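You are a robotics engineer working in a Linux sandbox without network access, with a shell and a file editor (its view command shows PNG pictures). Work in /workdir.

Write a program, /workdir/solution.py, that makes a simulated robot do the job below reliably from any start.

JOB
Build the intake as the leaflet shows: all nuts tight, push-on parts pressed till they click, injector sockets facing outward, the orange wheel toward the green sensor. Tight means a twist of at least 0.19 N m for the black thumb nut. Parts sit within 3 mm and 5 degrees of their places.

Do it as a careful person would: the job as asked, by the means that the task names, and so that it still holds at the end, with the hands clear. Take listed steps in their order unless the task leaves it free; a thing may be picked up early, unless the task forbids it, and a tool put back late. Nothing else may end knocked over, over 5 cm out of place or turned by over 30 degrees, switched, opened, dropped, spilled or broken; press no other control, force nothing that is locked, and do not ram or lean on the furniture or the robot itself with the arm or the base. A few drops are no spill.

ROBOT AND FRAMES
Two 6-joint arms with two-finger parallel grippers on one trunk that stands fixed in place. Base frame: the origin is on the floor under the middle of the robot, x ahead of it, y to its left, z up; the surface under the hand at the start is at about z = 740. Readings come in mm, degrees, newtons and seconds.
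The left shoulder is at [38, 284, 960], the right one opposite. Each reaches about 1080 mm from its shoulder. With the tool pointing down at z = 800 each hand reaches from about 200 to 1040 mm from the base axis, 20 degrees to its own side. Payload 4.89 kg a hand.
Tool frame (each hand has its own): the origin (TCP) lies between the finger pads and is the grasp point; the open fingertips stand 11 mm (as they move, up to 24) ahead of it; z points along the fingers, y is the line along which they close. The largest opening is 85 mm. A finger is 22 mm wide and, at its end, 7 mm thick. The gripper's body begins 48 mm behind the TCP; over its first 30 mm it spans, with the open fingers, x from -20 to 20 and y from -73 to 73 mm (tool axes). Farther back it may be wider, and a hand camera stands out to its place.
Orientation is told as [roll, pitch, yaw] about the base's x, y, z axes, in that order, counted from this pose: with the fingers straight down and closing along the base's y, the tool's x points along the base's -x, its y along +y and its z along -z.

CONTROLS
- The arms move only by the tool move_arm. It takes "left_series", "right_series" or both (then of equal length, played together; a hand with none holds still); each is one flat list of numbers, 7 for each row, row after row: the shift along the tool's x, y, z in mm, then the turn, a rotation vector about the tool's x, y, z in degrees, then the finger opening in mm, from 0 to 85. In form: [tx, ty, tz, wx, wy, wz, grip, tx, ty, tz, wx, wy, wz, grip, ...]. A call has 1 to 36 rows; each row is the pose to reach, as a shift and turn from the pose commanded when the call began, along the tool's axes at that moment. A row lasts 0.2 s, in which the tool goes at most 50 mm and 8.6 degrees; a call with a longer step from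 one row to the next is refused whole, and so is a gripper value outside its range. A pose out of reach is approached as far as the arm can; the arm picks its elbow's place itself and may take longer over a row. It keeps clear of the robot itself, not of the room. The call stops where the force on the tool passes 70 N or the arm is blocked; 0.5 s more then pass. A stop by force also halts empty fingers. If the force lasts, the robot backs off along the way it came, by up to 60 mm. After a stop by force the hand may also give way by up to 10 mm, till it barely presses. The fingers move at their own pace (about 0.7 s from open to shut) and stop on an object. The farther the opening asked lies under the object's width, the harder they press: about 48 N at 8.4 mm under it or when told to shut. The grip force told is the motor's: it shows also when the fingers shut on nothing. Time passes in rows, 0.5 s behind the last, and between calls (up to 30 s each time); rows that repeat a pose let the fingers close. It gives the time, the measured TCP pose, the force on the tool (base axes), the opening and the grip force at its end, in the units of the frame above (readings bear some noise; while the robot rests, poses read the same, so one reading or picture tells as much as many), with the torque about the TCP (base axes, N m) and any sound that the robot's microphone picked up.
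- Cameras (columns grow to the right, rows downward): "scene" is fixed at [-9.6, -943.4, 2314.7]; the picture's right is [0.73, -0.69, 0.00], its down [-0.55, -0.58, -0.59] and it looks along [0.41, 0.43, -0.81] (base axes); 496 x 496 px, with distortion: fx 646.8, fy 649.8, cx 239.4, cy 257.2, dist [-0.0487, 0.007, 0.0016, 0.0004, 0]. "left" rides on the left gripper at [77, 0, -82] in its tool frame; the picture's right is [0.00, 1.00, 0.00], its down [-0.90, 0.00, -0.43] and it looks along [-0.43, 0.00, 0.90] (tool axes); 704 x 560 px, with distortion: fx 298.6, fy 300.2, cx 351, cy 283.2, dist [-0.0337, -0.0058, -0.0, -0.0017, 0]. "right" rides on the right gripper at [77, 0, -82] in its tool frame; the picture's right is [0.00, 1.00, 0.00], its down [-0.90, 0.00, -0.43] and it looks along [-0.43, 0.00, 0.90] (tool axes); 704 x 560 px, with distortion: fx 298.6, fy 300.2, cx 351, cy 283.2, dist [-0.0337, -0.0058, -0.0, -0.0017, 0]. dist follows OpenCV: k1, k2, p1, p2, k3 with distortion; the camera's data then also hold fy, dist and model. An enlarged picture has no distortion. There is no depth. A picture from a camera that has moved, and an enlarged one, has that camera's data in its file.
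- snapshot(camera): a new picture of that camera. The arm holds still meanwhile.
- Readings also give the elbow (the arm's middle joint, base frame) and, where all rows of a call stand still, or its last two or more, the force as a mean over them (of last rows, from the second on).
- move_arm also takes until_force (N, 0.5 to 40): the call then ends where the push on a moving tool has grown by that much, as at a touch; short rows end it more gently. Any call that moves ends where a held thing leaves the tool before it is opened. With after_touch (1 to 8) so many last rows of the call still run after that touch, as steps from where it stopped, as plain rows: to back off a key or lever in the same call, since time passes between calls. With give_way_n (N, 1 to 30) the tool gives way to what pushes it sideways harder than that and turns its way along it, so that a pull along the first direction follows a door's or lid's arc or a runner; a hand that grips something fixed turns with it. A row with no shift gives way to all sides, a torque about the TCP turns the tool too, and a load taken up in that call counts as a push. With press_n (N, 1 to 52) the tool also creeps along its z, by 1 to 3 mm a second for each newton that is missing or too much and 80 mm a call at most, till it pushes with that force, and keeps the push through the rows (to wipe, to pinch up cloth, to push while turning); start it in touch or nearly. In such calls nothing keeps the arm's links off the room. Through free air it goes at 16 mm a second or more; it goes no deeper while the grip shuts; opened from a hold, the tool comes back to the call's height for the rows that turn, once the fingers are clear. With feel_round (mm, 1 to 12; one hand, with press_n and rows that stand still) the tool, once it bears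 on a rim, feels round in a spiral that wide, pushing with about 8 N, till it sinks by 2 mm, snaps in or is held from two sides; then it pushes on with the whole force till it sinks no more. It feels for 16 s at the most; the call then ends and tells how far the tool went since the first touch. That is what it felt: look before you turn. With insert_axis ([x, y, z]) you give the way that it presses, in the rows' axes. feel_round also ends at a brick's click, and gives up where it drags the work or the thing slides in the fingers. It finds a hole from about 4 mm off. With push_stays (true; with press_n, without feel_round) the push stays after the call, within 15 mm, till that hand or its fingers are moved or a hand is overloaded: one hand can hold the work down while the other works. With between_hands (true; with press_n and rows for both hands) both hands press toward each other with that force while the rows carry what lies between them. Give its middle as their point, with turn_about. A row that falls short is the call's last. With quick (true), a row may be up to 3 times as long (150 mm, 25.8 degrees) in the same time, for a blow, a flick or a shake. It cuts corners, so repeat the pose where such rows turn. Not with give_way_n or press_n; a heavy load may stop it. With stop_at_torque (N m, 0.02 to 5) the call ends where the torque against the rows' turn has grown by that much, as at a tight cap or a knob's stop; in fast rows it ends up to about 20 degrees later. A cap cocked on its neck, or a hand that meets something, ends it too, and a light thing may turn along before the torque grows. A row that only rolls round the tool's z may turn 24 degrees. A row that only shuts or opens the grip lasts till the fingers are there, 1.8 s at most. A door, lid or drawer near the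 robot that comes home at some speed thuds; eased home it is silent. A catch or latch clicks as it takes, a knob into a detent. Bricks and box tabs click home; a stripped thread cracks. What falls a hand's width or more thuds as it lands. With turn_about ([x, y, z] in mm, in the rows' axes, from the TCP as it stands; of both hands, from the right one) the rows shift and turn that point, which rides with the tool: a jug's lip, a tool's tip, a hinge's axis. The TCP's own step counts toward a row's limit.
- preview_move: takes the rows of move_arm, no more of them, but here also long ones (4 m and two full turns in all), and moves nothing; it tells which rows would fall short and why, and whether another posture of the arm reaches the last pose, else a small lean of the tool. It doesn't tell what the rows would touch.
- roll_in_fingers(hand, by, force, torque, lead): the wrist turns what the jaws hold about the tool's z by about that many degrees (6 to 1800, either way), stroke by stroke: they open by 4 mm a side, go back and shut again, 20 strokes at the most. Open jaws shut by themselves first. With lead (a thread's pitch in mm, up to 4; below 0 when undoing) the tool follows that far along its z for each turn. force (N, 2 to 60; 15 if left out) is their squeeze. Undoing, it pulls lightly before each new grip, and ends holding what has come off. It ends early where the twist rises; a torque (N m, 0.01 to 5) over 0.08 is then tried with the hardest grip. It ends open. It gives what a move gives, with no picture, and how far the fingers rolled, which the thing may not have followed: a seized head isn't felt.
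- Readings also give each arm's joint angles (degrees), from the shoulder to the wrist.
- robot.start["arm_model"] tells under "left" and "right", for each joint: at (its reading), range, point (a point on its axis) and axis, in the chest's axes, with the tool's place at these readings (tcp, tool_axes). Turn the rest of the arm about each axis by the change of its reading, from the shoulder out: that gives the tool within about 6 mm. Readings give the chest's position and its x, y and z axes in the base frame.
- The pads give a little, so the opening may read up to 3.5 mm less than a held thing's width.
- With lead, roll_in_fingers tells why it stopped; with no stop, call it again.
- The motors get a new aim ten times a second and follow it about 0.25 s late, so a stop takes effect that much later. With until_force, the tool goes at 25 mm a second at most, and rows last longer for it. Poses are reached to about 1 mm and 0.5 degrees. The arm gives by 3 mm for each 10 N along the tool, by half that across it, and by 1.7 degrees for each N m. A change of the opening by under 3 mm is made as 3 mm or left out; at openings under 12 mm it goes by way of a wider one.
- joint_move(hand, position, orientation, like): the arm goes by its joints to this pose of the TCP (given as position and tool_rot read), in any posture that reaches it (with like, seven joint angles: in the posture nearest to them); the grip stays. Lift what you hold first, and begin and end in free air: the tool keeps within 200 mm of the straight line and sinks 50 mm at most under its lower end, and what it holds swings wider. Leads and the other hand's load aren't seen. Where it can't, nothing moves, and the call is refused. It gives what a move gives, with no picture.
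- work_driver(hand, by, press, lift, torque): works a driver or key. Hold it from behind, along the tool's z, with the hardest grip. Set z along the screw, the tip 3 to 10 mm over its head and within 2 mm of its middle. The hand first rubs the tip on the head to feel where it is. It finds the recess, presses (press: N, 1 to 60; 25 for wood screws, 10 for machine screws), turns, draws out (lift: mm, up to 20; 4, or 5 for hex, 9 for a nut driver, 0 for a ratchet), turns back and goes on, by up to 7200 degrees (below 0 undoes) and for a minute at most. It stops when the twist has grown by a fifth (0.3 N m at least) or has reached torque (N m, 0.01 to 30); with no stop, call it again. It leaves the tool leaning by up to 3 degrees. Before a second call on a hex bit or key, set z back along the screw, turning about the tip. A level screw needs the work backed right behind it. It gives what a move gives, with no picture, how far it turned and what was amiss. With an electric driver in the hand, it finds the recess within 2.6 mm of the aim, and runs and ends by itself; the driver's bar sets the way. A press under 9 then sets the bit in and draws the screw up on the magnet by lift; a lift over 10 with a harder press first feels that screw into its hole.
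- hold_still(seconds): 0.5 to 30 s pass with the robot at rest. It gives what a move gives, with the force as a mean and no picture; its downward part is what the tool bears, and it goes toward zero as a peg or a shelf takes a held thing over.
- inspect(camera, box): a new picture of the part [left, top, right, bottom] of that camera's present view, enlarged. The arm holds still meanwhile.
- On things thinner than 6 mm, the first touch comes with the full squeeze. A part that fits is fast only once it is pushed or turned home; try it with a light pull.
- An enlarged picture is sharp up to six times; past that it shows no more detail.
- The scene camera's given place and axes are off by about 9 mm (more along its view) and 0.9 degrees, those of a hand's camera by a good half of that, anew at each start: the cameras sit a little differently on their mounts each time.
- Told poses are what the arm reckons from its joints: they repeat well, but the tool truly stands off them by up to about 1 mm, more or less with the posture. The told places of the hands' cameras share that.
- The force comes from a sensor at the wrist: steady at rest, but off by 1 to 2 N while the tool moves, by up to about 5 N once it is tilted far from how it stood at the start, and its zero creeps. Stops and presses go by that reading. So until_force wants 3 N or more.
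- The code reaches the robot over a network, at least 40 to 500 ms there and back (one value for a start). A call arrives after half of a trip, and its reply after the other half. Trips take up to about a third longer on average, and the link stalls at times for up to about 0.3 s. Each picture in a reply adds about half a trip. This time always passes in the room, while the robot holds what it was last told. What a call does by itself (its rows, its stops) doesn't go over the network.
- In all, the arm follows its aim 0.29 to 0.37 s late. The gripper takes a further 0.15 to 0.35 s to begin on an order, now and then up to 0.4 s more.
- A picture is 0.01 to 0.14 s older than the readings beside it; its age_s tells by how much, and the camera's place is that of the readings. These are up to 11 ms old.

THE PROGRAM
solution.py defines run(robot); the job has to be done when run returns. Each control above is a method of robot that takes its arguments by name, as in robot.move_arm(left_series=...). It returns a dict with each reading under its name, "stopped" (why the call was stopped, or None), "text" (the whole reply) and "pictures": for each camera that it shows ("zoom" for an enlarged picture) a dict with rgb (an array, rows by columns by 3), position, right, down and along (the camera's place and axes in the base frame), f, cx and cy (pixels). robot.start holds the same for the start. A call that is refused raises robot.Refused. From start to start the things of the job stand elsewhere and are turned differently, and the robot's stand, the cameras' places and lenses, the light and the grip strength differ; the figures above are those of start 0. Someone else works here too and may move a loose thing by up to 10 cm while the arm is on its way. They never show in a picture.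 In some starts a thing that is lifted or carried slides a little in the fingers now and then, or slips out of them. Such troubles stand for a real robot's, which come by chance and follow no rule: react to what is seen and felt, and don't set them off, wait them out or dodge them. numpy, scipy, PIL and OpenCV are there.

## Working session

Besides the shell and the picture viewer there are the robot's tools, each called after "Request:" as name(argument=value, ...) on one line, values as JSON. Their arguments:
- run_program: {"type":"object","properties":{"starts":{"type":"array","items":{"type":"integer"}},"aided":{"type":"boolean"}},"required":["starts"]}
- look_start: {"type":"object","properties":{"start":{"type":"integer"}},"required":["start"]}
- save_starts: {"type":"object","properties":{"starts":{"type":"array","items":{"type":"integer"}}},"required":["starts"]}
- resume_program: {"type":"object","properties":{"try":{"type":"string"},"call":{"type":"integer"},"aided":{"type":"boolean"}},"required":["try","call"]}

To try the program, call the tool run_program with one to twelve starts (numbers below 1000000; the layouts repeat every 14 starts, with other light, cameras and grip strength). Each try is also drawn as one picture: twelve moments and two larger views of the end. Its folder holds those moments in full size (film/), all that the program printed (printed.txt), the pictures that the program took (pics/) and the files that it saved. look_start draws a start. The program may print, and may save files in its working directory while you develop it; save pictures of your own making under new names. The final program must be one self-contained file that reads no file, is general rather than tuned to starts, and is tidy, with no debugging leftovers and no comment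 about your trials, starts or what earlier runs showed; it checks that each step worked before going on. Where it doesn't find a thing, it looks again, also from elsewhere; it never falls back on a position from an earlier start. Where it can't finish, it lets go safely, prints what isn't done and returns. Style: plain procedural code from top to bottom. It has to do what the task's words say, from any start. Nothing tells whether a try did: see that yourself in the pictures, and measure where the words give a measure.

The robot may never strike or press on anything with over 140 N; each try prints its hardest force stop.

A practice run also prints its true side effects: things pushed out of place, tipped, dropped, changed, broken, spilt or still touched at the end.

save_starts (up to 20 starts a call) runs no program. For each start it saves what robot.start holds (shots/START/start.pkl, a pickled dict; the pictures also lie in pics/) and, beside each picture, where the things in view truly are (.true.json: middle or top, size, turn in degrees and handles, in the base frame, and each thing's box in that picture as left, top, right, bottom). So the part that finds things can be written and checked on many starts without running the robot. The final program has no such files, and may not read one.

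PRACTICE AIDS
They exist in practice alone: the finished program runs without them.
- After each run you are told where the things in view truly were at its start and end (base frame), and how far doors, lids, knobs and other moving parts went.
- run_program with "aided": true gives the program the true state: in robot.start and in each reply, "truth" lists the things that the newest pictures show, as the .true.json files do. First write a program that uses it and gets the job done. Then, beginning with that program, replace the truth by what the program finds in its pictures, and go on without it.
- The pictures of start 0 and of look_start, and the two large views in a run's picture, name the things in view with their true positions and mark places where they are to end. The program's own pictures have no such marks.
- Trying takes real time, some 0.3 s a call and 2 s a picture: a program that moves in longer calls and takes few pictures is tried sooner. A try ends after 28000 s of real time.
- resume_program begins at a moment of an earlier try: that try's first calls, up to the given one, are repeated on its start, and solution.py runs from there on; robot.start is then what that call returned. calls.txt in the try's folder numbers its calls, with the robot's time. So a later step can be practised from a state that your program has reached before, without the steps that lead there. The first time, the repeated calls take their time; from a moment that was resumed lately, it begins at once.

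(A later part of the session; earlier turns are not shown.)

```bash
cd /workdir && cat src/50_planning.py
```

```text
# ---------------------------------------------------------------- room to move

MAP_CORNER, MAP_SIZE = np.array([250, -950]), np.array([1200, 1900])
# From easy to tight: the fingers' gap beside the part, the margin to other things, and the cost of it.
ROOMS = ((6, 4, 0), (4, 2.5, 1), (2.5, 1.2, 3))


def footprint(thing):
    """The heights of a thing's top over the cells of the map that it covers."""
    if not np.array_equal(thing.get('drawn'), thing['pose']):
        thing['drawn'], thing['patches'] = thing['pose'], []
        for piece in model(thing['kind'])['solids']:
            corners = apply(thing['pose'], np.vstack(piece['rings']))[:, :2] - MAP_CORNER
            low, high = (np.clip(c, 0, MAP_SIZE).astype(int) for c in (corners.min(0), corners.max(0) + 2))
            x, y = np.arange(low[0], high[0])[:, None] + MAP_CORNER[0], np.arange(low[1], high[1]) + MAP_CORNER[1]
            normals = piece['normals'] @ thing['pose'][:3, :3].T
            bottom, top = np.zeros(high - low), np.full(high - low, 2000.0)
            for (a, b, c), offset in zip(normals, piece['offsets'] + normals @ thing['pose'][:3, 3]):
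                height = (offset - a * x - b * y) / (c or 1e-9)
                bottom, top = (np.maximum(bottom, height), top) if c < 0 else (bottom, np.minimum(top, height))
            thing['patches'].append((tuple(map(slice, low, high)), np.where(top >= bottom, top, 0).astype(np.int16)))
    return thing['patches']


def height_map(things):
    heights = np.zeros(MAP_SIZE, np.int16)
    for thing in things:
        for cells, tops in footprint(thing):
            heights[cells] = np.maximum(heights[cells], tops)
    return heights


def widened(heights, margin):
    size = 2 * round(margin) + 1
    shape = cv2.getStructuringElement(cv2.MORPH_ELLIPSE if margin < 5 else cv2.MORPH_RECT, (size, size))
    return cv2.dilate(heights, shape) + np.int16(margin + 1)


def height_at(heights, points):
    return heights[tuple(np.clip(points[..., k] - MAP_CORNER[k] + 0.5, 0, MAP_SIZE[k] - 1).astype(int) for k in (0, 1))]


def clear_of(heights, points, floor=1.3):
    """Whether each point lies over the map and over the table."""
    return (points[..., 2] > height_at(heights, points)) & (points[..., 2] > TABLE + floor)


@functools.lru_cache(None)
def hand_points(opening):
    """Points on the hand; the farther from the fingertips, the more they stand out."""
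    pads, pieces = pad_pieces(opening), gripper_pieces(opening)
    cloud = [edge_samples(pads, 4)[:, 0], *(ring for piece in pads for ring in piece['rings'])]
    for solids, step, margin in ((pieces[len(pads):], 7, 0.5), (WRIST_PIECES, 13, 5)):
        points, normals, _ = surface_samples(solids, step)
        cloud += [points + margin * normals, edge_samples(solids, 2 * step)[:, 0]]
    return np.vstack(cloud)


def room_at(T, width, maps):
    """The easiest of the ROOMS in which the fingers can come down round a part and shut; None if none."""
    if clear_of(maps[-1], apply(T, hand_points(round(width)))).all():
        for room, heights in zip(ROOMS, maps):
            points = hand_points(min(85, round(width + 2 * room[0])))
            if all(clear_of(heights, apply(P, points)).all() for P in (T, backed_off(T, 20))):
                return room
    return None


def backed_off(T, distance):
    """The pose from which the fingers come down: as straight above as the plane of their pads allows."""
    return shifted(T, distance * unit(Z - T[..., :3, 1] * T[..., 2:3, 1]))


def way_is_clear(hand, poses, heights, tall):
    """Whether the arm, the hand and what it holds can pass through the poses."""
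    poses = np.concatenate([line(A, B, 12) for A, B in zip(poses, poses[1:])])
    joints = joints_for(hand, poses)
    balls = arm_at(hand, joints)[1]
    if not in_range(joints, 5).all() or not clear_of(tall, balls[:, :9]).all():
        return False
    if arm_gap(balls, arm_balls(other(hand), other(hand)['aim'])).min() < 10:
        return False
    points = hand_points(round(min(85, hand['opening'])))
    if hand['held']:
        skin = model(hand['held']['kind'])['skin']
        points = np.vstack([points, apply(hand['hold'], skin[::1 + len(skin) // 500])])
    return clear_of(heights, apply(poses, points), 8).all()


def way_up(hand, T, height):
    """The corners of a way up from a pose; at the end of the arm's reach it slants towards the shoulder."""
    inward = unit((hand['shoulder'] - T[:3, 3]) * [1, 1, 0])
    for early, late in ((0, 0), (0, 0.3), (0, 0.6), (0.3, 0.6)):
        first = shifted(T, min(height, 30) * (Z + early * inward))
        top = shifted(first, max(height - 30, 0) * (Z + late * inward))
        if in_range(joints_for(hand, np.array([first, top])), 2 + 10 * early).all():
            return [T, first, top]
    return None


def plan_way(hand, goal):
    """Rows that lead to a pose, over all that stands between."""
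    plain = height_map(others())
    heights, tall = widened(plain, 12), widened(plain, 65)
    rises = []
    for T in (hand['aim'], goal):
        ways = filter(None, (way_up(hand, T, height) for height in (0, 20, 45, 75, 110, 150, 200, 260)))
        rises.append([way for way in ways if way_is_clear(hand, [way[-1]] * 2, heights, tall)])
    ends = sorted(itertools.product(*rises), key=lambda pair: pair[0][-1][2, 3] + pair[1][-1][2, 3])
    inner = shifted(between(hand['aim'], goal, 0.5), 0)
    inner[:3, 3] = 520, inner[1, 3], TABLE + 330
    for through in ([], [inner]):
        for up, down in ends:
            stations = [up[-1], *through, down[-1]]
            across = [T for A, B in zip(stations, stations[1:]) for T in joint_way(hand, A, B, 20 if hand['held'] else 35)]
            if in_range(joints_for(hand, np.array(stations)), 5).all() and way_is_clear(hand, [up[-1]] + across, heights, tall):
                rows = [[T for A, B, step in zip(way, way[1:], steps) if not np.allclose(A, B) for T in line(A, B, step)]
                        for way, steps in ((up, (20, 20)), (down[::-1], (20, 10)))]
                return rows[0] + across + rows[1]
    return None


# ---------------------------------------------------------------- holds and routes

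def pinch(at, width, spins_of_fingers, tilts, bites, cost=0, axes=np.eye(3)):
    """Holds whose pads meet at a point. `bites` tells how far the fingertips reach past it."""
    at = np.array([0, 0, at] if np.isscalar(at) else at, float)
    turns = pairs(turn(np.array(spins_of_fingers)[:, None] * Z), turn(np.array(tilts)[:, None] * Y))
    return [(pose(at, axes) @ turns @ pose(R=DOWN) @ pose((bite - fingertip(width)) * Z), width, cost + 0.7 * i)
            for i, bite in enumerate(bites)]


def around(middles, spread, step):
    return [middle + offset for middle in middles for offset in np.arange(-spread, spread + 0.1, step)]


ANY_SPIN, ALONG_X, ALONG_Y = range(0, 360, 15), (90, 270), (0, 180)
STEEP, ANY_TILT, SIDEWAYS = around([0], 30, 7.5), around([0], 135, 7.5), around([-90, 90], 40, 10)
ENDS = rot(90 * X)
PINCHES = {
    'injector': pinch(31, 17, around(ALONG_Y, 15, 7.5), STEEP, (7, 4))
    + pinch(9, 17, np.arange(0, 360, 7.5), SIDEWAYS, (5.5, 3.5)) + pinch(12, 17, np.arange(0, 360, 7.5), SIDEWAYS, (5.5, 3.5), 0.3)
    + pinch((-5.2, 0, 31.5), 27.3, around(ALONG_X, 7.5, 7.5), SIDEWAYS, (5, 3), 1)
    + pinch(52, 10, np.arange(0, 360, 7.5), SIDEWAYS, (4,), 2) + pinch(26, 52, ALONG_Y, ANY_SPIN, (5, 3), 2, ENDS),
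    'rail': [hold for y in (0, -20, 20) for hold in pinch((0, y, 18), 19, ALONG_X, ANY_TILT, (7, 2), abs(y) / 10)],
    'cover': pinch(53, 40, ANY_SPIN, STEEP, (4.5, 3, 1.5)),
    'nut': pinch(9.6, 23.2, ANY_SPIN, ANY_TILT + [-6, -4.5, 4.5, 6], (5.5, 3, 1))
    + pinch(6.5, 23.2, ANY_SPIN, SIDEWAYS, (5.5, 3, 1), 0.5) + pinch(7.5, 15, ALONG_Y, ANY_SPIN, (7,), 2, ENDS),
    'blue trumpet': pinch(53, 50, ANY_SPIN, ANY_TILT, (12, 7)) + pinch(9.5, 42, ANY_SPIN, SIDEWAYS, (10,), 1),
    'silver trumpet': pinch(35, 50, ANY_SPIN, ANY_TILT, (11, 7)) + pinch(9.5, 42, ANY_SPIN, SIDEWAYS, (10,), 1),
    'green sensor': pinch(16, 18, ANY_SPIN, ANY_TILT, (6, 4)) + pinch(4, 19, ANY_SPIN, SIDEWAYS, (6, 4), 1.5)
    + pinch(13, 26, ALONG_Y, ANY_SPIN, (7,), 2, ENDS),
    'grey sensor': pinch(9.5, 20, ALONG_X, ANY_TILT, (5.5, 3.5)) + pinch(9.5, 28, ALONG_Y, ANY_TILT, (5.5, 3.5))
    + pinch(12.5, 25, ALONG_Y, ANY_SPIN, (4,), 2, ENDS),
    'restrictor': pinch(50, 47, ANY_SPIN, ANY_TILT, (11, 7)) + pinch(8, 49, ANY_SPIN, SIDEWAYS, (11,), 1)
    + pinch(31, 62, ALONG_Y, ANY_SPIN, (10,), 2, ENDS),
    'throttle': pinch(17, 48.6, ANY_SPIN, ANY_TILT, (9, 4)) + pinch(32, 39.6, ANY_SPIN, STEEP, (4.5,), 2),
    'filter': pinch(50, 48, ANY_SPIN, ANY_TILT, (10, 5)) + pinch(13, 57.2, ANY_SPIN, SIDEWAYS, (8,), 1),
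}


def only_pads_touch(points, width):
    """Whether a part, given by its points in the tool's frame, keeps clear of the rest of the gripper."""
    x, y, z = points.T
    back = fingertip(width) - z
    beside = (back > 0) & (abs(x) < np.interp(back, (0, 3.7, 30, 36), (7.3, 11.3, 11.3, 20)))
    return not (beside & (abs(y) < width / 2 + 35) & ((abs(y) > width / 2 + 1) | (z < -45))).any()


@functools.lru_cache(None)
def holds(kind):
    """The tool poses in a part's frame at which it is usually held, their widths and their costs."""
    m = model(kind)
    points = np.vstack([m['skin'][::1 + len(m['skin']) // 1500], m['corners']])
    kept = [(G, width, cost) for poses, width, cost in PINCHES[kind] for G in poses
            if only_pads_touch(apply(inv(G), points), width)]
    return tuple(map(np.array, zip(*kept)))


def rough_holds(hand, kind, P, count=20000):
    """Holds found by trial for a part as it lies: wherever two of its faces would meet the pads squarely."""
    m, random, up = model(kind), np.random.default_rng(), P[2, :3]
    skin, normals = (m[key][::1 + len(m['skin']) // 3000] for key in ('skin', 'skin_normals'))
    i = random.choice(np.flatnonzero(abs(normals @ up) < 0.6), count)
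    y = unit(normals[i] + random.normal(0, 0.07, (count, 3)))
    z = np.einsum('nij,nj->ni', rot(y * random.uniform(-60, 60, (count, 1))), unit(y * (y @ up)[:, None] - up))
    tips = pose(skin[i], np.stack([np.cross(y, z), y, z], -1)) @ pose(random.uniform((-6, 0, 3), (6, 0, 11), (count, 3)))
    kept = [(np.eye(4), 0, np.inf)]
    for G in tips[stance_cost(hand, P @ tips @ pose(-22 * Z)) < np.inf][:4000]:
        points, facing = apply(inv(G), skin), normals @ G[:3, 1]
        x, y, z = points.T
        under_pads = (z < 0) & (z > -36) & (abs(x) < np.interp(-z, (0, 3.7), (7, 11)))
        low, high = y[under_pads].min(), y[under_pads].max()
        a, b = (points[under_pads & (z < -2.5) & (abs(y - face) < 0.6) & (side * facing > 0.93)] for face, side in ((low, -1), (high, 1)))
        if len(a) and len(b) and high - low < 72 and norm((a[:, None] - b)[..., ::2], axis=-1).min() < 1.5 + (high - low) / 6:
            middle, bite = apply(G, (a.mean(0) + b.mean(0)) / 2), min(-a[:, 2].min(), -b[:, 2].min(), 8)
            G = G @ pose([0, (low + high) / 2, -fingertip(high - low)])
            if only_pads_touch(apply(inv(G), skin), high - low):
                kept.append((G, high - low, 8 - bite + norm(np.cross(middle - m['centre'], up)) / 8))
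    return tuple(map(np.array, zip(*kept)))


def stance_cost(hand, T, rise=30):
    """How awkward tool poses are for an arm; infinite where it cannot take them and rise from them."""
    joints = joints_for(hand, T)
    fine = in_range(joints) & in_range(joints_for(hand, shifted(T, rise * Z)))
    cost = (joints[..., 5] / 130) ** 4 + (18 / joints[..., 2].clip(8)) ** 2 + ((joints[..., 4] - 90) / 65) ** 4
    return np.where(fine, cost + norm(T[..., :3, 3] - hand['shoulder'], axis=-1) / 400, np.inf)


def lean(T):
    return angle(T[..., :3, 2], -Z)


def cheapest(legs):
    return min(filter(None, legs), key=lambda leg: leg['cost'], default=None)


def picks(hand, choice, P, maps):
    """The holds of a choice by which a hand can take a part from a pose, the cheapest first."""
    grips, widths, costs = choice
    T = P @ grips
    cost = costs + stance_cost(hand, T) + (lean(T) / 30) ** 2 + (T[:, 2, 1] / 0.15) ** 2
    rooms = [(i, room_at(T[i], widths[i], maps)) for i in np.flatnonzero((cost < np.inf) & (lean(T) < 63) & (abs(T[:, 2, 1]) < 0.62))]
    found = [dict(cost=cost[i] + room[2], hand=hand, hold=grips[i], width=widths[i], pick_room=room) for i, room in rooms if room]
    return sorted(found, key=lambda pick: pick['cost'])


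def holds_from_above(hand, kind, most_lean):
    """The holds by which a hand might bring a part to its seat, whether or not it can take it so."""
    return [dict(cost=cost, hand=hand, hold=G, width=width) for G, width, cost in zip(*holds(kind)) if lean(G) < most_lean]


def carry(options, goals, maps, most_lean):
    """The cheapest of one hand's picks and the goal poses that go together, as a leg of a route; None if none."""
    if not options:
        return None
    T = pairs(goals, np.array([pick['hold'] for pick in options]))
    upright = np.flatnonzero(lean(T) < most_lean)
    cost = np.array([pick['cost'] for pick in options])[upright % len(options)]
    cost += stance_cost(options[0]['hand'], T[upright]) + (lean(T[upright]) / (most_lean / 2.5)) ** 2
    best = None
    for k in np.argsort(cost)[:150]:
        if cost[k] >= (best['cost'] if best else np.inf):
            break
        pick = options[upright[k] % len(options)]
        room = room_at(T[upright[k]], pick['width'], maps)
        if room:
            best = cheapest([best, dict(pick, cost=cost[k] + room[2] / 2, goal=goals[upright[k] // len(options)], room=room)])
    return best


def hands_apart(A, width_a, B, width_b):
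    """Whether two hands can hold the same part, the second coming in with its fingers open."""
    solids = gripper_pieces(round(width_a + 8)) + gripper_pieces(round(width_a)) + WRIST_PIECES
    return all(depth_in(solids, apply(inv(A) @ B, hand_points(round(width_b + gap)))).max() < -1.8 for gap in (0, 11))


def meeting(giver, A, B):
    """A pose in the air at which two hands can hold a part by the holds A and B; None if none."""
    turns = pairs(np.concatenate([[np.eye(4)], pairs(spins(45), turn(np.outer((30, 60, 90), X)))]), spins(15))
    poses = pairs(pose([[x, y, TABLE + 230] for x in (520, 620) for y in (-80, 0, 80)]), turns)
    cost = 1 - poses[:, 2, 2]
    for hand, G in ((giver, A), (other(giver), B)):
        cost = cost + stance_cost(hand, poses @ G) + stance_cost(hand, poses @ G @ pose(-110 * Z)) + (lean(poses @ G) / 90) ** 4
    heights = widened(height_map(others()), 20)
    for i in np.argsort(cost)[:40]:
        if cost[i] < np.inf and arm_gap(arm_balls(giver, poses[i] @ A), arm_balls(other(giver), poses[i] @ B), 8) > 35:
            if all(clear_of(heights, apply(poses[i] @ G, hand_points(30))).all() for G in (A, B)):
                return poses[i]
    return None


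def hand_over_leg(kind, options, goals, maps, most_lean):
    """A leg on which the other hand takes the part over and brings it to the goal; None if none."""
    giver = options[0]['hand']
    from_above = holds_from_above(other(giver), kind, most_lean)
    for _ in range(6):
        second = carry(from_above, goals, maps, most_lean)
        if not second:
            break
        apart = [pick for pick in options if norm((pick['hold'] - second['hold'])[:3, 3]) > 20 and pick['hold'][2, 3] < 30]
        for pick in apart[:25 if kind == 'injector' else 150]:
            if hands_apart(pick['hold'], pick['width'], second['hold'], second['width']):
                if meeting(giver, pick['hold'], second['hold']) is not None:
                    return dict(pick, cost=pick['cost'] + second['cost'], second=second)
        from_above = [pick for pick in from_above if pick['hold'] is not second['hold']]
    return None


def free_spots(heights, count):
    """Roomy places on the table, within easy reach."""
    free = cv2.distanceTransform((heights == 0).astype(np.uint8), cv2.DIST_L2, 3)
    places = places_on_table(20)
    places = places[on_table(places, 55)]
    room = free[tuple((places[:, :2] - MAP_CORNER).astype(int).T)]
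    far = np.max([norm((places - hand['shoulder'])[:, :2], axis=1) for hand in world['hands']], axis=0)
    merit, spots = np.minimum(room, 90) - np.maximum(far - 820, 0) / 8 + 15 * on_table(places, 110), []
    for spot in world['bad spots']:
        merit[norm(places - spot, axis=1) < 70] -= 100
    while len(spots) < count and merit.max() > -np.inf:
        spots.append((places[merit.argmax()], room[merit.argmax()]))
        merit[norm(places - spots[-1][0], axis=1) < 90] = -np.inf
    return spots


def resting_goals(kind, heights):
    """Sets of poses in which a part can be put down on the way, upright ones first."""
    m = model(kind)
    rests = sorted(m['rests'][:{'injector': 2, 'rail': 1}.get(kind)], key=lambda rest: -rest[2, 2])
    spots = [spot for spot, room in free_spots(heights, 6) if room > min(m['radius'], 60) + 10]
    for rest in rests:
        for spot in spots:
            poses = pose(spot) @ spins(15) @ rest
            poses = poses[clear_of(heights, apply(poses, m['spots']) + 2 * Z, 0).all(1)]
            if len(poses) >= 6:
                yield from [poses] if kind in ROUND and abs(rest[2, 2]) > 0.9 else np.array_split(poses, 6)


def plan_route(thing, seats, most_lean, rough):
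    """The first leg of the shortest route of a part to one of its seat poses; None if none.

    A `rough` route begins with a hold found by trial, which only serves to get the part to a better place.
    """
    kind, heights, hands = thing['kind'], height_map(others(thing)), world['hands']
    maps = [widened(heights, room[1]) for room in ROOMS]
    if not any(carry(holds_from_above(hand, kind, most_lean), seats, maps, most_lean) for hand in hands):
        return None
    routes, seen, detours = [[]], [], 0
    while routes:
        route = routes.pop(0)
        P, by_trial = route[-1]['goal'] if route else thing['pose'], rough and not route
        options = [picks(hand, rough_holds(hand, kind, P) if by_trial else holds(kind), P, maps) for hand in hands]
        leg = None if by_trial else cheapest(carry(found, seats, maps, most_lean) for found in options)
        if not leg and (kind == 'injector' and not by_trial or kind == 'rail' and P[2, 2] < 0.5):
            leg = cheapest(hand_over_leg(kind, found, seats, maps, most_lean) for found in options if found)
        if leg:
            return dict(route[0] if route else leg, last=not route)
        if any(options) and detours < 8:
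            detours += 1
            stops = (cheapest(carry(found, goals, maps, 63) for found in options) for goals in resting_goals(kind, heights))
            fresh = [leg for leg in stops if leg and not any(same_pose(kind, leg['goal'], T, 30, 30) for T in seen)]
            for leg in sorted(fresh, key=lambda leg: leg['cost'] - 10 * leg['goal'][2, 2])[:8]:
                seen.append(leg['goal'])
                routes.append(route + [leg])
            routes.sort(key=lambda route: 0.9 * len(route) - round(route[-1]['goal'][2, 2]))
    return None
```

```bash
cd /workdir && cat src/60_handling.py src/70_job.py
```

```text
# ---------------------------------------------------------------- handling the parts

# The push-on parts: the height of their top, and the opening at which the fingertips bear on it.
PUSH_ON = {'injector': (52, 0), 'grey sensor': (25, 0), 'green sensor': (26, 0), 'restrictor': (62, 30),
           'throttle': (36.2, 30), 'filter': (54, 24)}
# Parts may touch from this height over their seats on, and are jammed if they stay higher than that.
ENTRY, JAMMED = 12, 3.3
NUT_TORQUE = 0.3
NUDGES = [(0, 0), (0, 0), (1.2, 0), (-1.2, 0), (0, 1.2), (0, -1.2), (2.4, 0), (-2.4, 0)]


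def held_pose(hand):
    return hand['tool'] @ hand['hold']


def grasp(hand, thing, T, width):
    """Come down on a part with the open fingers and shut them on it; gently on the soft filter."""
    start, soft = hand['aim'], thing['kind'] == 'filter'
    if feel_down(hand, T, 8) < 2:
        opening, error = hand['grip'], inv(hand['tool']) @ T
        set_grip(hand, width - 9 if soft else 0)
        felt = hand['opening'] + 4 * soft
        if abs(felt + 1 - width) < 4 and hand['squeeze'] > 8:
            hold = pose(error[:3, 3] * [1, 0, 1], rot(rotvec(error) * Y)) @ inv(T) @ thing['pose']
            hand.update(held=thing, hold=hold, width=felt, warned=False)
            thing['hand'] = hand['name']
            return
        set_grip(hand, opening)
    move_straight(hand, start)
    raise Trouble(f'the fingers missed the {thing["kind"]}')


def pick_up(thing, leg):
    """Take a part, after a last look from right above it."""
    hand, m = leg['hand'], model(thing['kind'])
    park(other(hand))
    set_grip(hand, leg['width'] + 2 * leg['pick_room'][0])
    travel(hand, backed_off(thing['pose'] @ leg['hold'], 22))
    view = take_view(hand, centre_of(thing), m['radius'] + 15)
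    found, quality = fit_edges(m, thing['pose'], [view], (1, 1, 0.1, 0.05, 0.05, 0.5), others(thing), count=300)
    if quality > 0.35:
        thing['pose'] = found
    elif thing['tries'] < 4:
        raise Trouble(f'the {thing["kind"]} is no longer at its place')
    T = thing['pose'] @ leg['hold']
    grasp(hand, thing, T, leg['width'])
    move_straight(hand, backed_off(T, 25), 12)


def let_go(hand, gap):
    """Open the fingers and lift them off the part."""
    thing, hand['held'] = hand['held'], None
    thing.update(pose=held_pose(hand), hand=None)
    set_grip(hand, hand['width'] + 1 + 2 * gap)
    move_straight(hand, backed_off(hand['aim'], 28), 12)


def look_at_held(hand):
    """Measure how the part lies in the fingers; it may have slid or swung between the pads. Gives the picture."""
    kind = hand['held']['kind']
    view = take_view(hand, apply(held_pose(hand), model(kind)['centre'] * 0.6), model(kind)['radius'] + 18)
    pivot = apply(inv(hand['hold']), (fingertip(hand['width']) - 5) * Z)
    T, quality = fit_likely(kind, view['tool'] @ hand['hold'], view, (0.6, 0.25, 0.6, 0.3, 1), (1.5, 0.3, 5, 0.5, 7),
                            axes=view['tool'][:3, :3], centre=pivot)
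    if quality > 0.25:
        hand['hold'] = inv(view['tool']) @ T
    return view


def put_down(hand, goal, gap):
    """Set the held part on the table. After a touch at the wrong height it is tried once more, elsewhere."""
    thing = hand['held']
    travel(hand, shifted(goal, 45 * Z) @ inv(hand['hold']))
    note_changes(take_view(hand))
    look_at_held(hand)
    T = goal @ inv(hand['hold'])
    move_straight(hand, shifted(T, 40 * Z))
    if abs(feel_down(hand, shifted(T, -8 * Z), 4) - 8) > 5 and not hand['warned']:
        hand['warned'] = True
        world['bad spots'].append(goal[:3, 3])
        move_straight(hand, shifted(T, 45 * Z), 12)
        raise Trouble('the table was not felt where it should be')
    let_go(hand, gap)
    thing['pose'] = on_the_table(thing['kind'], thing['pose'])


def hand_over(giver, leg):
    """Pass the held part to the other hand."""
    taker, thing = leg['hand'], giver['held']
    m = model(thing['kind'])
    place = meeting(giver, inv(giver['hold']), leg['hold'])
    if place is None:
        raise Trouble('the hands cannot meet')
    travel(giver, place @ inv(giver['hold']))
    look_at_held(giver)
    set_grip(taker, leg['width'] + 11)
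    travel(taker, held_pose(giver) @ leg['hold'] @ pose(-110 * Z))
    move_straight(taker, held_pose(giver) @ leg['hold'] @ pose(-38 * Z))
    view = take_view(taker, apply(held_pose(giver), m['centre']), m['radius'] + 15)
    thing['pose'], quality = fit_edges(m, held_pose(giver), [view], (1.2, 1.2, 0.8, 1, 1, 3), (), taker['tool'][:3, :3], 3000)
    T = thing['pose'] @ leg['hold']
    try:
        move_straight(taker, T @ pose(-30 * Z))
        grasp(taker, thing, T, leg['width'])
    except Trouble:
        move_straight(taker, T @ pose(-110 * Z))
        raise
    giver['held'] = None
    set_grip(giver, giver['width'] + 10)
    move_straight(giver, giver['aim'] @ pose(-110 * Z))
    park(giver)


def line_up(hand, support, place, first):
    """Bring the held part over its place on the support, by sight. Gives the seat's pose as this arm finds it."""
    thing, seat = hand['held'], support['pose'] @ place
    above = (ENTRY + 7) * Z
    for again in range(3):
        T = shifted(seat, above) @ inv(hand['hold'])
        if not in_range(joints_for(hand, T)) or lean(T) > 35:
            raise Trouble(f'the {thing["kind"]} has swung too far in the fingers')
        (travel if first and not again else move_straight)(hand, T)
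        views = [look_at_held(hand), take_view(hand)]
        known = others(support) + [dict(thing, pose=views[0]['tool'] @ hand['hold'])]
        found, quality = fit_edges(model(support['kind']), support['pose'], views[::-1], (1.2, 1.2, 0.7, 0.2, 0.2, 0.3), known, count=300)
        seat = (found if quality > 0.2 else support['pose']) @ place
        if quality > GOOD_FIT:
            support['pose'] = between(support['pose'], found, 0.3)
        if same_pose(thing['kind'], shifted(seat, above), held_pose(hand), 3, 3):
            break
    return seat


def press(hand, home, force, give=2.5):
    """Push the tool down to `home`, yielding sideways, till it clicks, jams, slides or bears the force."""
    move_straight(hand, shifted(home, (ENTRY + 2) * Z))
    rest, world['clicks'] = hand['force'], 0
    feel_to(hand, shifted(home, -2 * Z), 4)
    for _ in range(40):
        push, height = hand['force'] - rest, (hand['tool'] - home)[2, 3]
        if world['clicks'] or height < -give or push[2] > (force if height < JAMMED else min(force, 22)):
            break
        step = np.r_[np.clip(0.13 * push[:2], -1, 1), -2.5 if push[2] < 20 else -1.6]
        if send(hand, [shifted(hand['aim'], step)] * 2):
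            break
    send(hand, line(hand['aim'], shifted(hand['tool'], -0.5 * Z), 6))


def press_on_top(hand, thing, seat):
    """Press a part that the fingers could not push home with the fingertips from above."""
    height, opening = PUSH_ON[thing['kind']]
    poses = seat @ pinch(height, opening, ANY_SPIN, (0, -7.5, 7.5, -15, 15), (0,))[0][0]
    cost = stance_cost(hand, poses) + lean(poses) / 3 + norm(rotvec(inv(hand['aim']) @ poses), axis=1) / 30
    maps = [widened(height_map(others(thing)), room[1]) for room in ROOMS]
    for i in np.argsort(cost):
        if cost[i] < np.inf and room_at(poses[i], opening, maps):
            move_straight(hand, shifted(poses[i], 25 * Z) if (hand['aim'] - poses[i])[2, 3] > 10 else shifted(hand['aim'], 25 * Z))
            set_grip(hand, opening)
            press(hand, poses[i], 60, 9)
            move_straight(hand, shifted(hand['aim'], 22 * Z), 12)
            set_grip(hand, hand['width'] + 10)
            return


def about_nut(hand, T, degrees):
    """A tool pose turned clockwise about the axis of the held nut."""
    axis = pose((T @ hand['hold'])[:3, 3])
    return axis @ turn(np.multiply.outer(degrees, -Z)) @ inv(axis) @ T


def start_thread(hand, home):
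    """Set the nut on its stud and give it a first turn under a light push. Tells whether it then holds."""
    angles, over = np.arange(5, 171, 5), shifted(home, ENTRY * Z)
    back, ahead = (5 * np.cumprod(in_range(joints_for(hand, about_nut(hand, over, way * angles)))).sum() for way in (-1, 1))
    back = np.clip(110 - ahead, 0, back)
    move_straight(hand, about_nut(hand, over, -back))
    feel_to(hand, shifted(about_nut(hand, home, -back), -2 * Z), 4)
    angles = np.linspace(0, back + ahead, 23)
    send(hand, shifted(about_nut(hand, hand['aim'], angles), -np.outer(1.5 + angles / 360, Z)))
    turned = hand['aim']
    caught = feel_to(hand, shifted(turned, 7 * Z), 7)
    if caught:
        send(hand, line(hand['aim'], shifted(turned, 1.5 * Z)))
    return caught


def tighten(hand, home):
    """Run the nut down its stud. Tells whether it came tight."""
    thing, hand['held'] = hand['held'], None
    set_grip(hand, hand['width'] + 9)
    if lean(home) > 2:
        move_straight(hand, shifted(home, (hand['aim'] - home)[2, 3] * Z))
    aside = apply(hand['hold'], 9.6 * Z)[0] * X
    move_straight(hand, hand['aim'] @ pose(aside))
    hand['hold'] = shifted(hand['hold'], -aside)
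    for _ in range(5):
        reply = take_readings(world['robot'].roll_in_fingers(hand=hand['name'], by=1080, lead=1.0, torque=NUT_TORQUE))
        hand.update(aim=hand['tool'], grip=hand['opening'])
        if reply['stopped']:
            break
    thing.update(pose=held_pose(hand), hand=None)
    move_straight(hand, shifted(hand['aim'], 28 * Z), 12)
    return 'torque asked' in (reply['stopped'] or '')


def insert(hand, support, place, gap):
    """Put the held part in its place, make it fast and let go of it. Gives the seat's pose."""
    thing = hand['held']
    kind = thing['kind']
    for attempt, nudge in enumerate(NUDGES):
        seat = line_up(hand, support, place, attempt == 0)
        home = seat @ inv(hand['hold'])
        home = shifted(home, home[:3, :2] @ nudge * [1, 1, 0])
        if kind == 'nut':
            if start_thread(hand, home):
                if not tighten(hand, home):
                    raise Trouble('the nut did not come tight')
                return seat
        else:
            press(hand, home, 42 if kind in PUSH_ON else 14)
            if kind in PUSH_ON and not world['clicks']:
                look_at_held(hand)
            if world['clicks'] or (held_pose(hand) - seat)[2, 3] < JAMMED:
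                let_go(hand, gap)
                if kind in PUSH_ON and not world['clicks']:
                    press_on_top(hand, thing, seat)
                    if not world['clicks']:
                        raise Trouble(f'the {kind} did not click')
                return seat
        move_straight(hand, shifted(hand['aim'], 12 * Z), 4)
    raise Trouble(f'the {kind} does not go in')


def check_seated(hand, thing, seat):
    """Look whether a part that has been let go sits in its place; from other sides too if it seems not to."""
    kind, m, views = thing['kind'], model(thing['kind']), []
    while hand:
        views.append(take_view(hand, apply(seat, m['centre']), m['radius'] + 18))
        found, quality = fit_likely(kind, seat, views[-1], (0.5, 0.5, 0.7, 0.5, 0.5), (0.7, 0.7, 3, 2, 2), others(thing))
        if quality > 0.4:
            thing['pose'] = found
            if same_pose(kind, found, seat, 3.3, 4.5):
                thing.update(pose=shifted(found, (seat - found)[2, 3] * Z) if kind == 'cover' else seat, loose=False)
                return
        hand = len(views) < 3 and go_and_see(world['hands'], apply(seat, m['spots'][:30]), 150 + m['radius'] / 2, earlier=views)
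    raise Trouble(f'the {kind} does not sit right')


def lay_aside(hand):
    """Put the held part down at a free spot, as it rests or else as it is held."""
    kind, heights = hand['held']['kind'], height_map(others())
    maps = [widened(heights, room[1]) for room in ROOMS]
    as_held = on_the_table(kind, pose(R=held_pose(hand)[:3, :3]) @ pose(-model(kind)['centre']))
    fallback = [pose(spot * [1, 1, 0]) @ spins(30) @ as_held for spot, _ in free_spots(heights, 6)]
    for goals in itertools.chain(resting_goals(kind, heights), fallback):
        T = goals @ inv(hand['hold'])
        cost = stance_cost(hand, T) + np.where(lean(T) < 63, lean(T) / 30, np.inf)
        for i in np.argsort(cost)[:4]:
            if cost[i] < np.inf and room_at(T[i], hand['width'], maps):
                return put_down(hand, goals[i], 5)
    raise Trouble(f'there is no room for the {kind}')


def recover():
    """After trouble: give up parts that have slipped out, and put down those still held."""
    for hand in world['hands']:
        hand['aim'] = hand['tool']
        if has_lost(hand):
            thing, hand['held'] = hand['held'], None
            thing.update(pose=held_pose(hand), hand=None)
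            lose(thing)
            set_grip(hand, 40)
    for hand in world['hands']:
        if hand['held']:
            park(other(hand))
            lay_aside(hand)
# ---------------------------------------------------------------- the job

# The leaflet's steps: the part, the thing that carries it, and its place there.
STEPS = ([('injector', 'base', (BOSS_X, y, 16)) for y in ROW] + [('rail', 'base', (BOSS_X, 0, 60))]
         + [('nut', 'base', (x, y, 87)) for x, y in RAIL_STUDS]
         + [(colour + ' trumpet', 'base', (0, y, 38.5)) for colour, y in zip(('silver', 'blue', 'blue', 'silver'), ROW)]
         + [('cover', 'base', (0, 0, 62))] + [('nut', 'base', (x, y, 66)) for x, y in COVER_STUDS]
         + [('grey sensor', 'cover', (0, 82, 45)), ('green sensor', 'cover', (0, -82, 45)),
            ('restrictor', 'cover', (0, 0, 48)), ('throttle', 'cover', (0, 0, 100.3)), ('filter', 'cover', (0, 0, 126.6))])


def route_for(thing, seats, rough=False):
    """The first leg of a part's route: by the usual holds unless told otherwise, with the hand as upright as can be."""
    upright, leaning = (1, 8) if thing['kind'] == 'nut' else (17, 32)
    ways = [(leaning, True)] * rough + [(upright, False), (leaning, False), (leaning, True)]
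    return next(filter(None, (plan_route(thing, seats, *way) for way in ways)), None)


def choose(kind, seats):
    """A loose part of a kind, and the first leg of its route if there is one. One that lies on other things goes first."""
    choices = []
    for thing in world['things']:
        if thing['kind'] == kind and thing['loose']:
            leg = route_for(thing, seats)
            cost = leg['cost'] + 10 * (not leg['last']) if leg else 100
            choices.append((cost + 5 * thing.setdefault('tries', 0) + 50 * at_rest(kind, thing['pose']), thing, leg))
    if not choices:
        raise Trouble(f'no {kind} is to be seen')
    return min(choices, key=lambda choice: choice[0])[1:]


def fetch(kind, seats):
    """Take a part in hand in a way that suits its seat. Gives the leg that leads there."""
    thing, leg = choose(kind, seats)
    thing['tries'] += 1
    for stop in range(5):
        if leg:
            set_grip(leg['hand'], leg['width'] + 2 * leg['pick_room'][0])
        if not examine(thing, leg):
            lose(thing)
            raise Trouble(f'the {kind} is not where it seemed to be')
        leg = route_for(thing, seats, rough=stop == 0 and thing['tries'] % 3 == 0)
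        if not leg:
            break
        pick_up(thing, leg)
        if 'second' in leg:
            hand_over(leg['hand'], leg['second'])
        if leg['last']:
            return leg.get('second', leg)
        put_down(leg['hand'], leg['goal'], leg['room'][0])
        leg = route_for(thing, seats)
    raise Trouble(f'the {kind} cannot be taken from where it lies')


def do_step(kind, carrier, at):
    look_for_missing()
    support = thing_of(carrier)
    seats = support['pose'] @ pose(at) @ spins(15 if kind in ROUND else 180 if kind == 'grey sensor' else 360)
    leg = fetch(kind, seats)
    hand = leg['hand']
    thing = hand['held']
    seat = insert(hand, support, inv(support['pose']) @ leg['goal'], leg['room'][0])
    check_seated(hand, thing, seat)


def keep_trying(action, *arguments):
    """Do something, starting afresh after trouble. Tells whether it got done."""
    for _ in range(12):
        try:
            recover()
            action(*arguments)
            return True
        except (Trouble, world['robot'].Refused, ValueError, IndexError) as trouble:
            print('Trouble:', trouble)
    return False


def get_ready():
    for hand in world['hands']:
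        calibrate(hand)
    survey()


def clear_hands():
    for hand in world['hands']:
        park(hand)


def set_up(robot):
    world.update({'robot': robot, 'things': [], 'lost': {}, 'searches in vain': {}, 'bad spots': [], 'clicks': 0,
                  'wood': np.log([200, 165, 115], dtype=np.float32)})
    world['hands'] = [dict(name=name, side=side, shoulder=np.array([60, 420 * side, 960]), mount=CAMERA, held=None,
                           grip=85, lens=robot.start['pictures'][name]) for name, side in (('left', 1), ('right', -1))]
    take_readings(robot.start)
    for hand in world['hands']:
        hand['aim'] = hand['tool']


def run(robot):
    cv2.setNumThreads(1)
    set_up(robot)
    left_to_do = list(STEPS)
    if keep_trying(get_ready):
        while left_to_do and keep_trying(do_step, *left_to_do[0]):
            left_to_do.pop(0)
    keep_trying(clear_hands)
    print('Not done: ' + ', '.join(step[0] for step in left_to_do) if left_to_do else 'The intake is built.')
```

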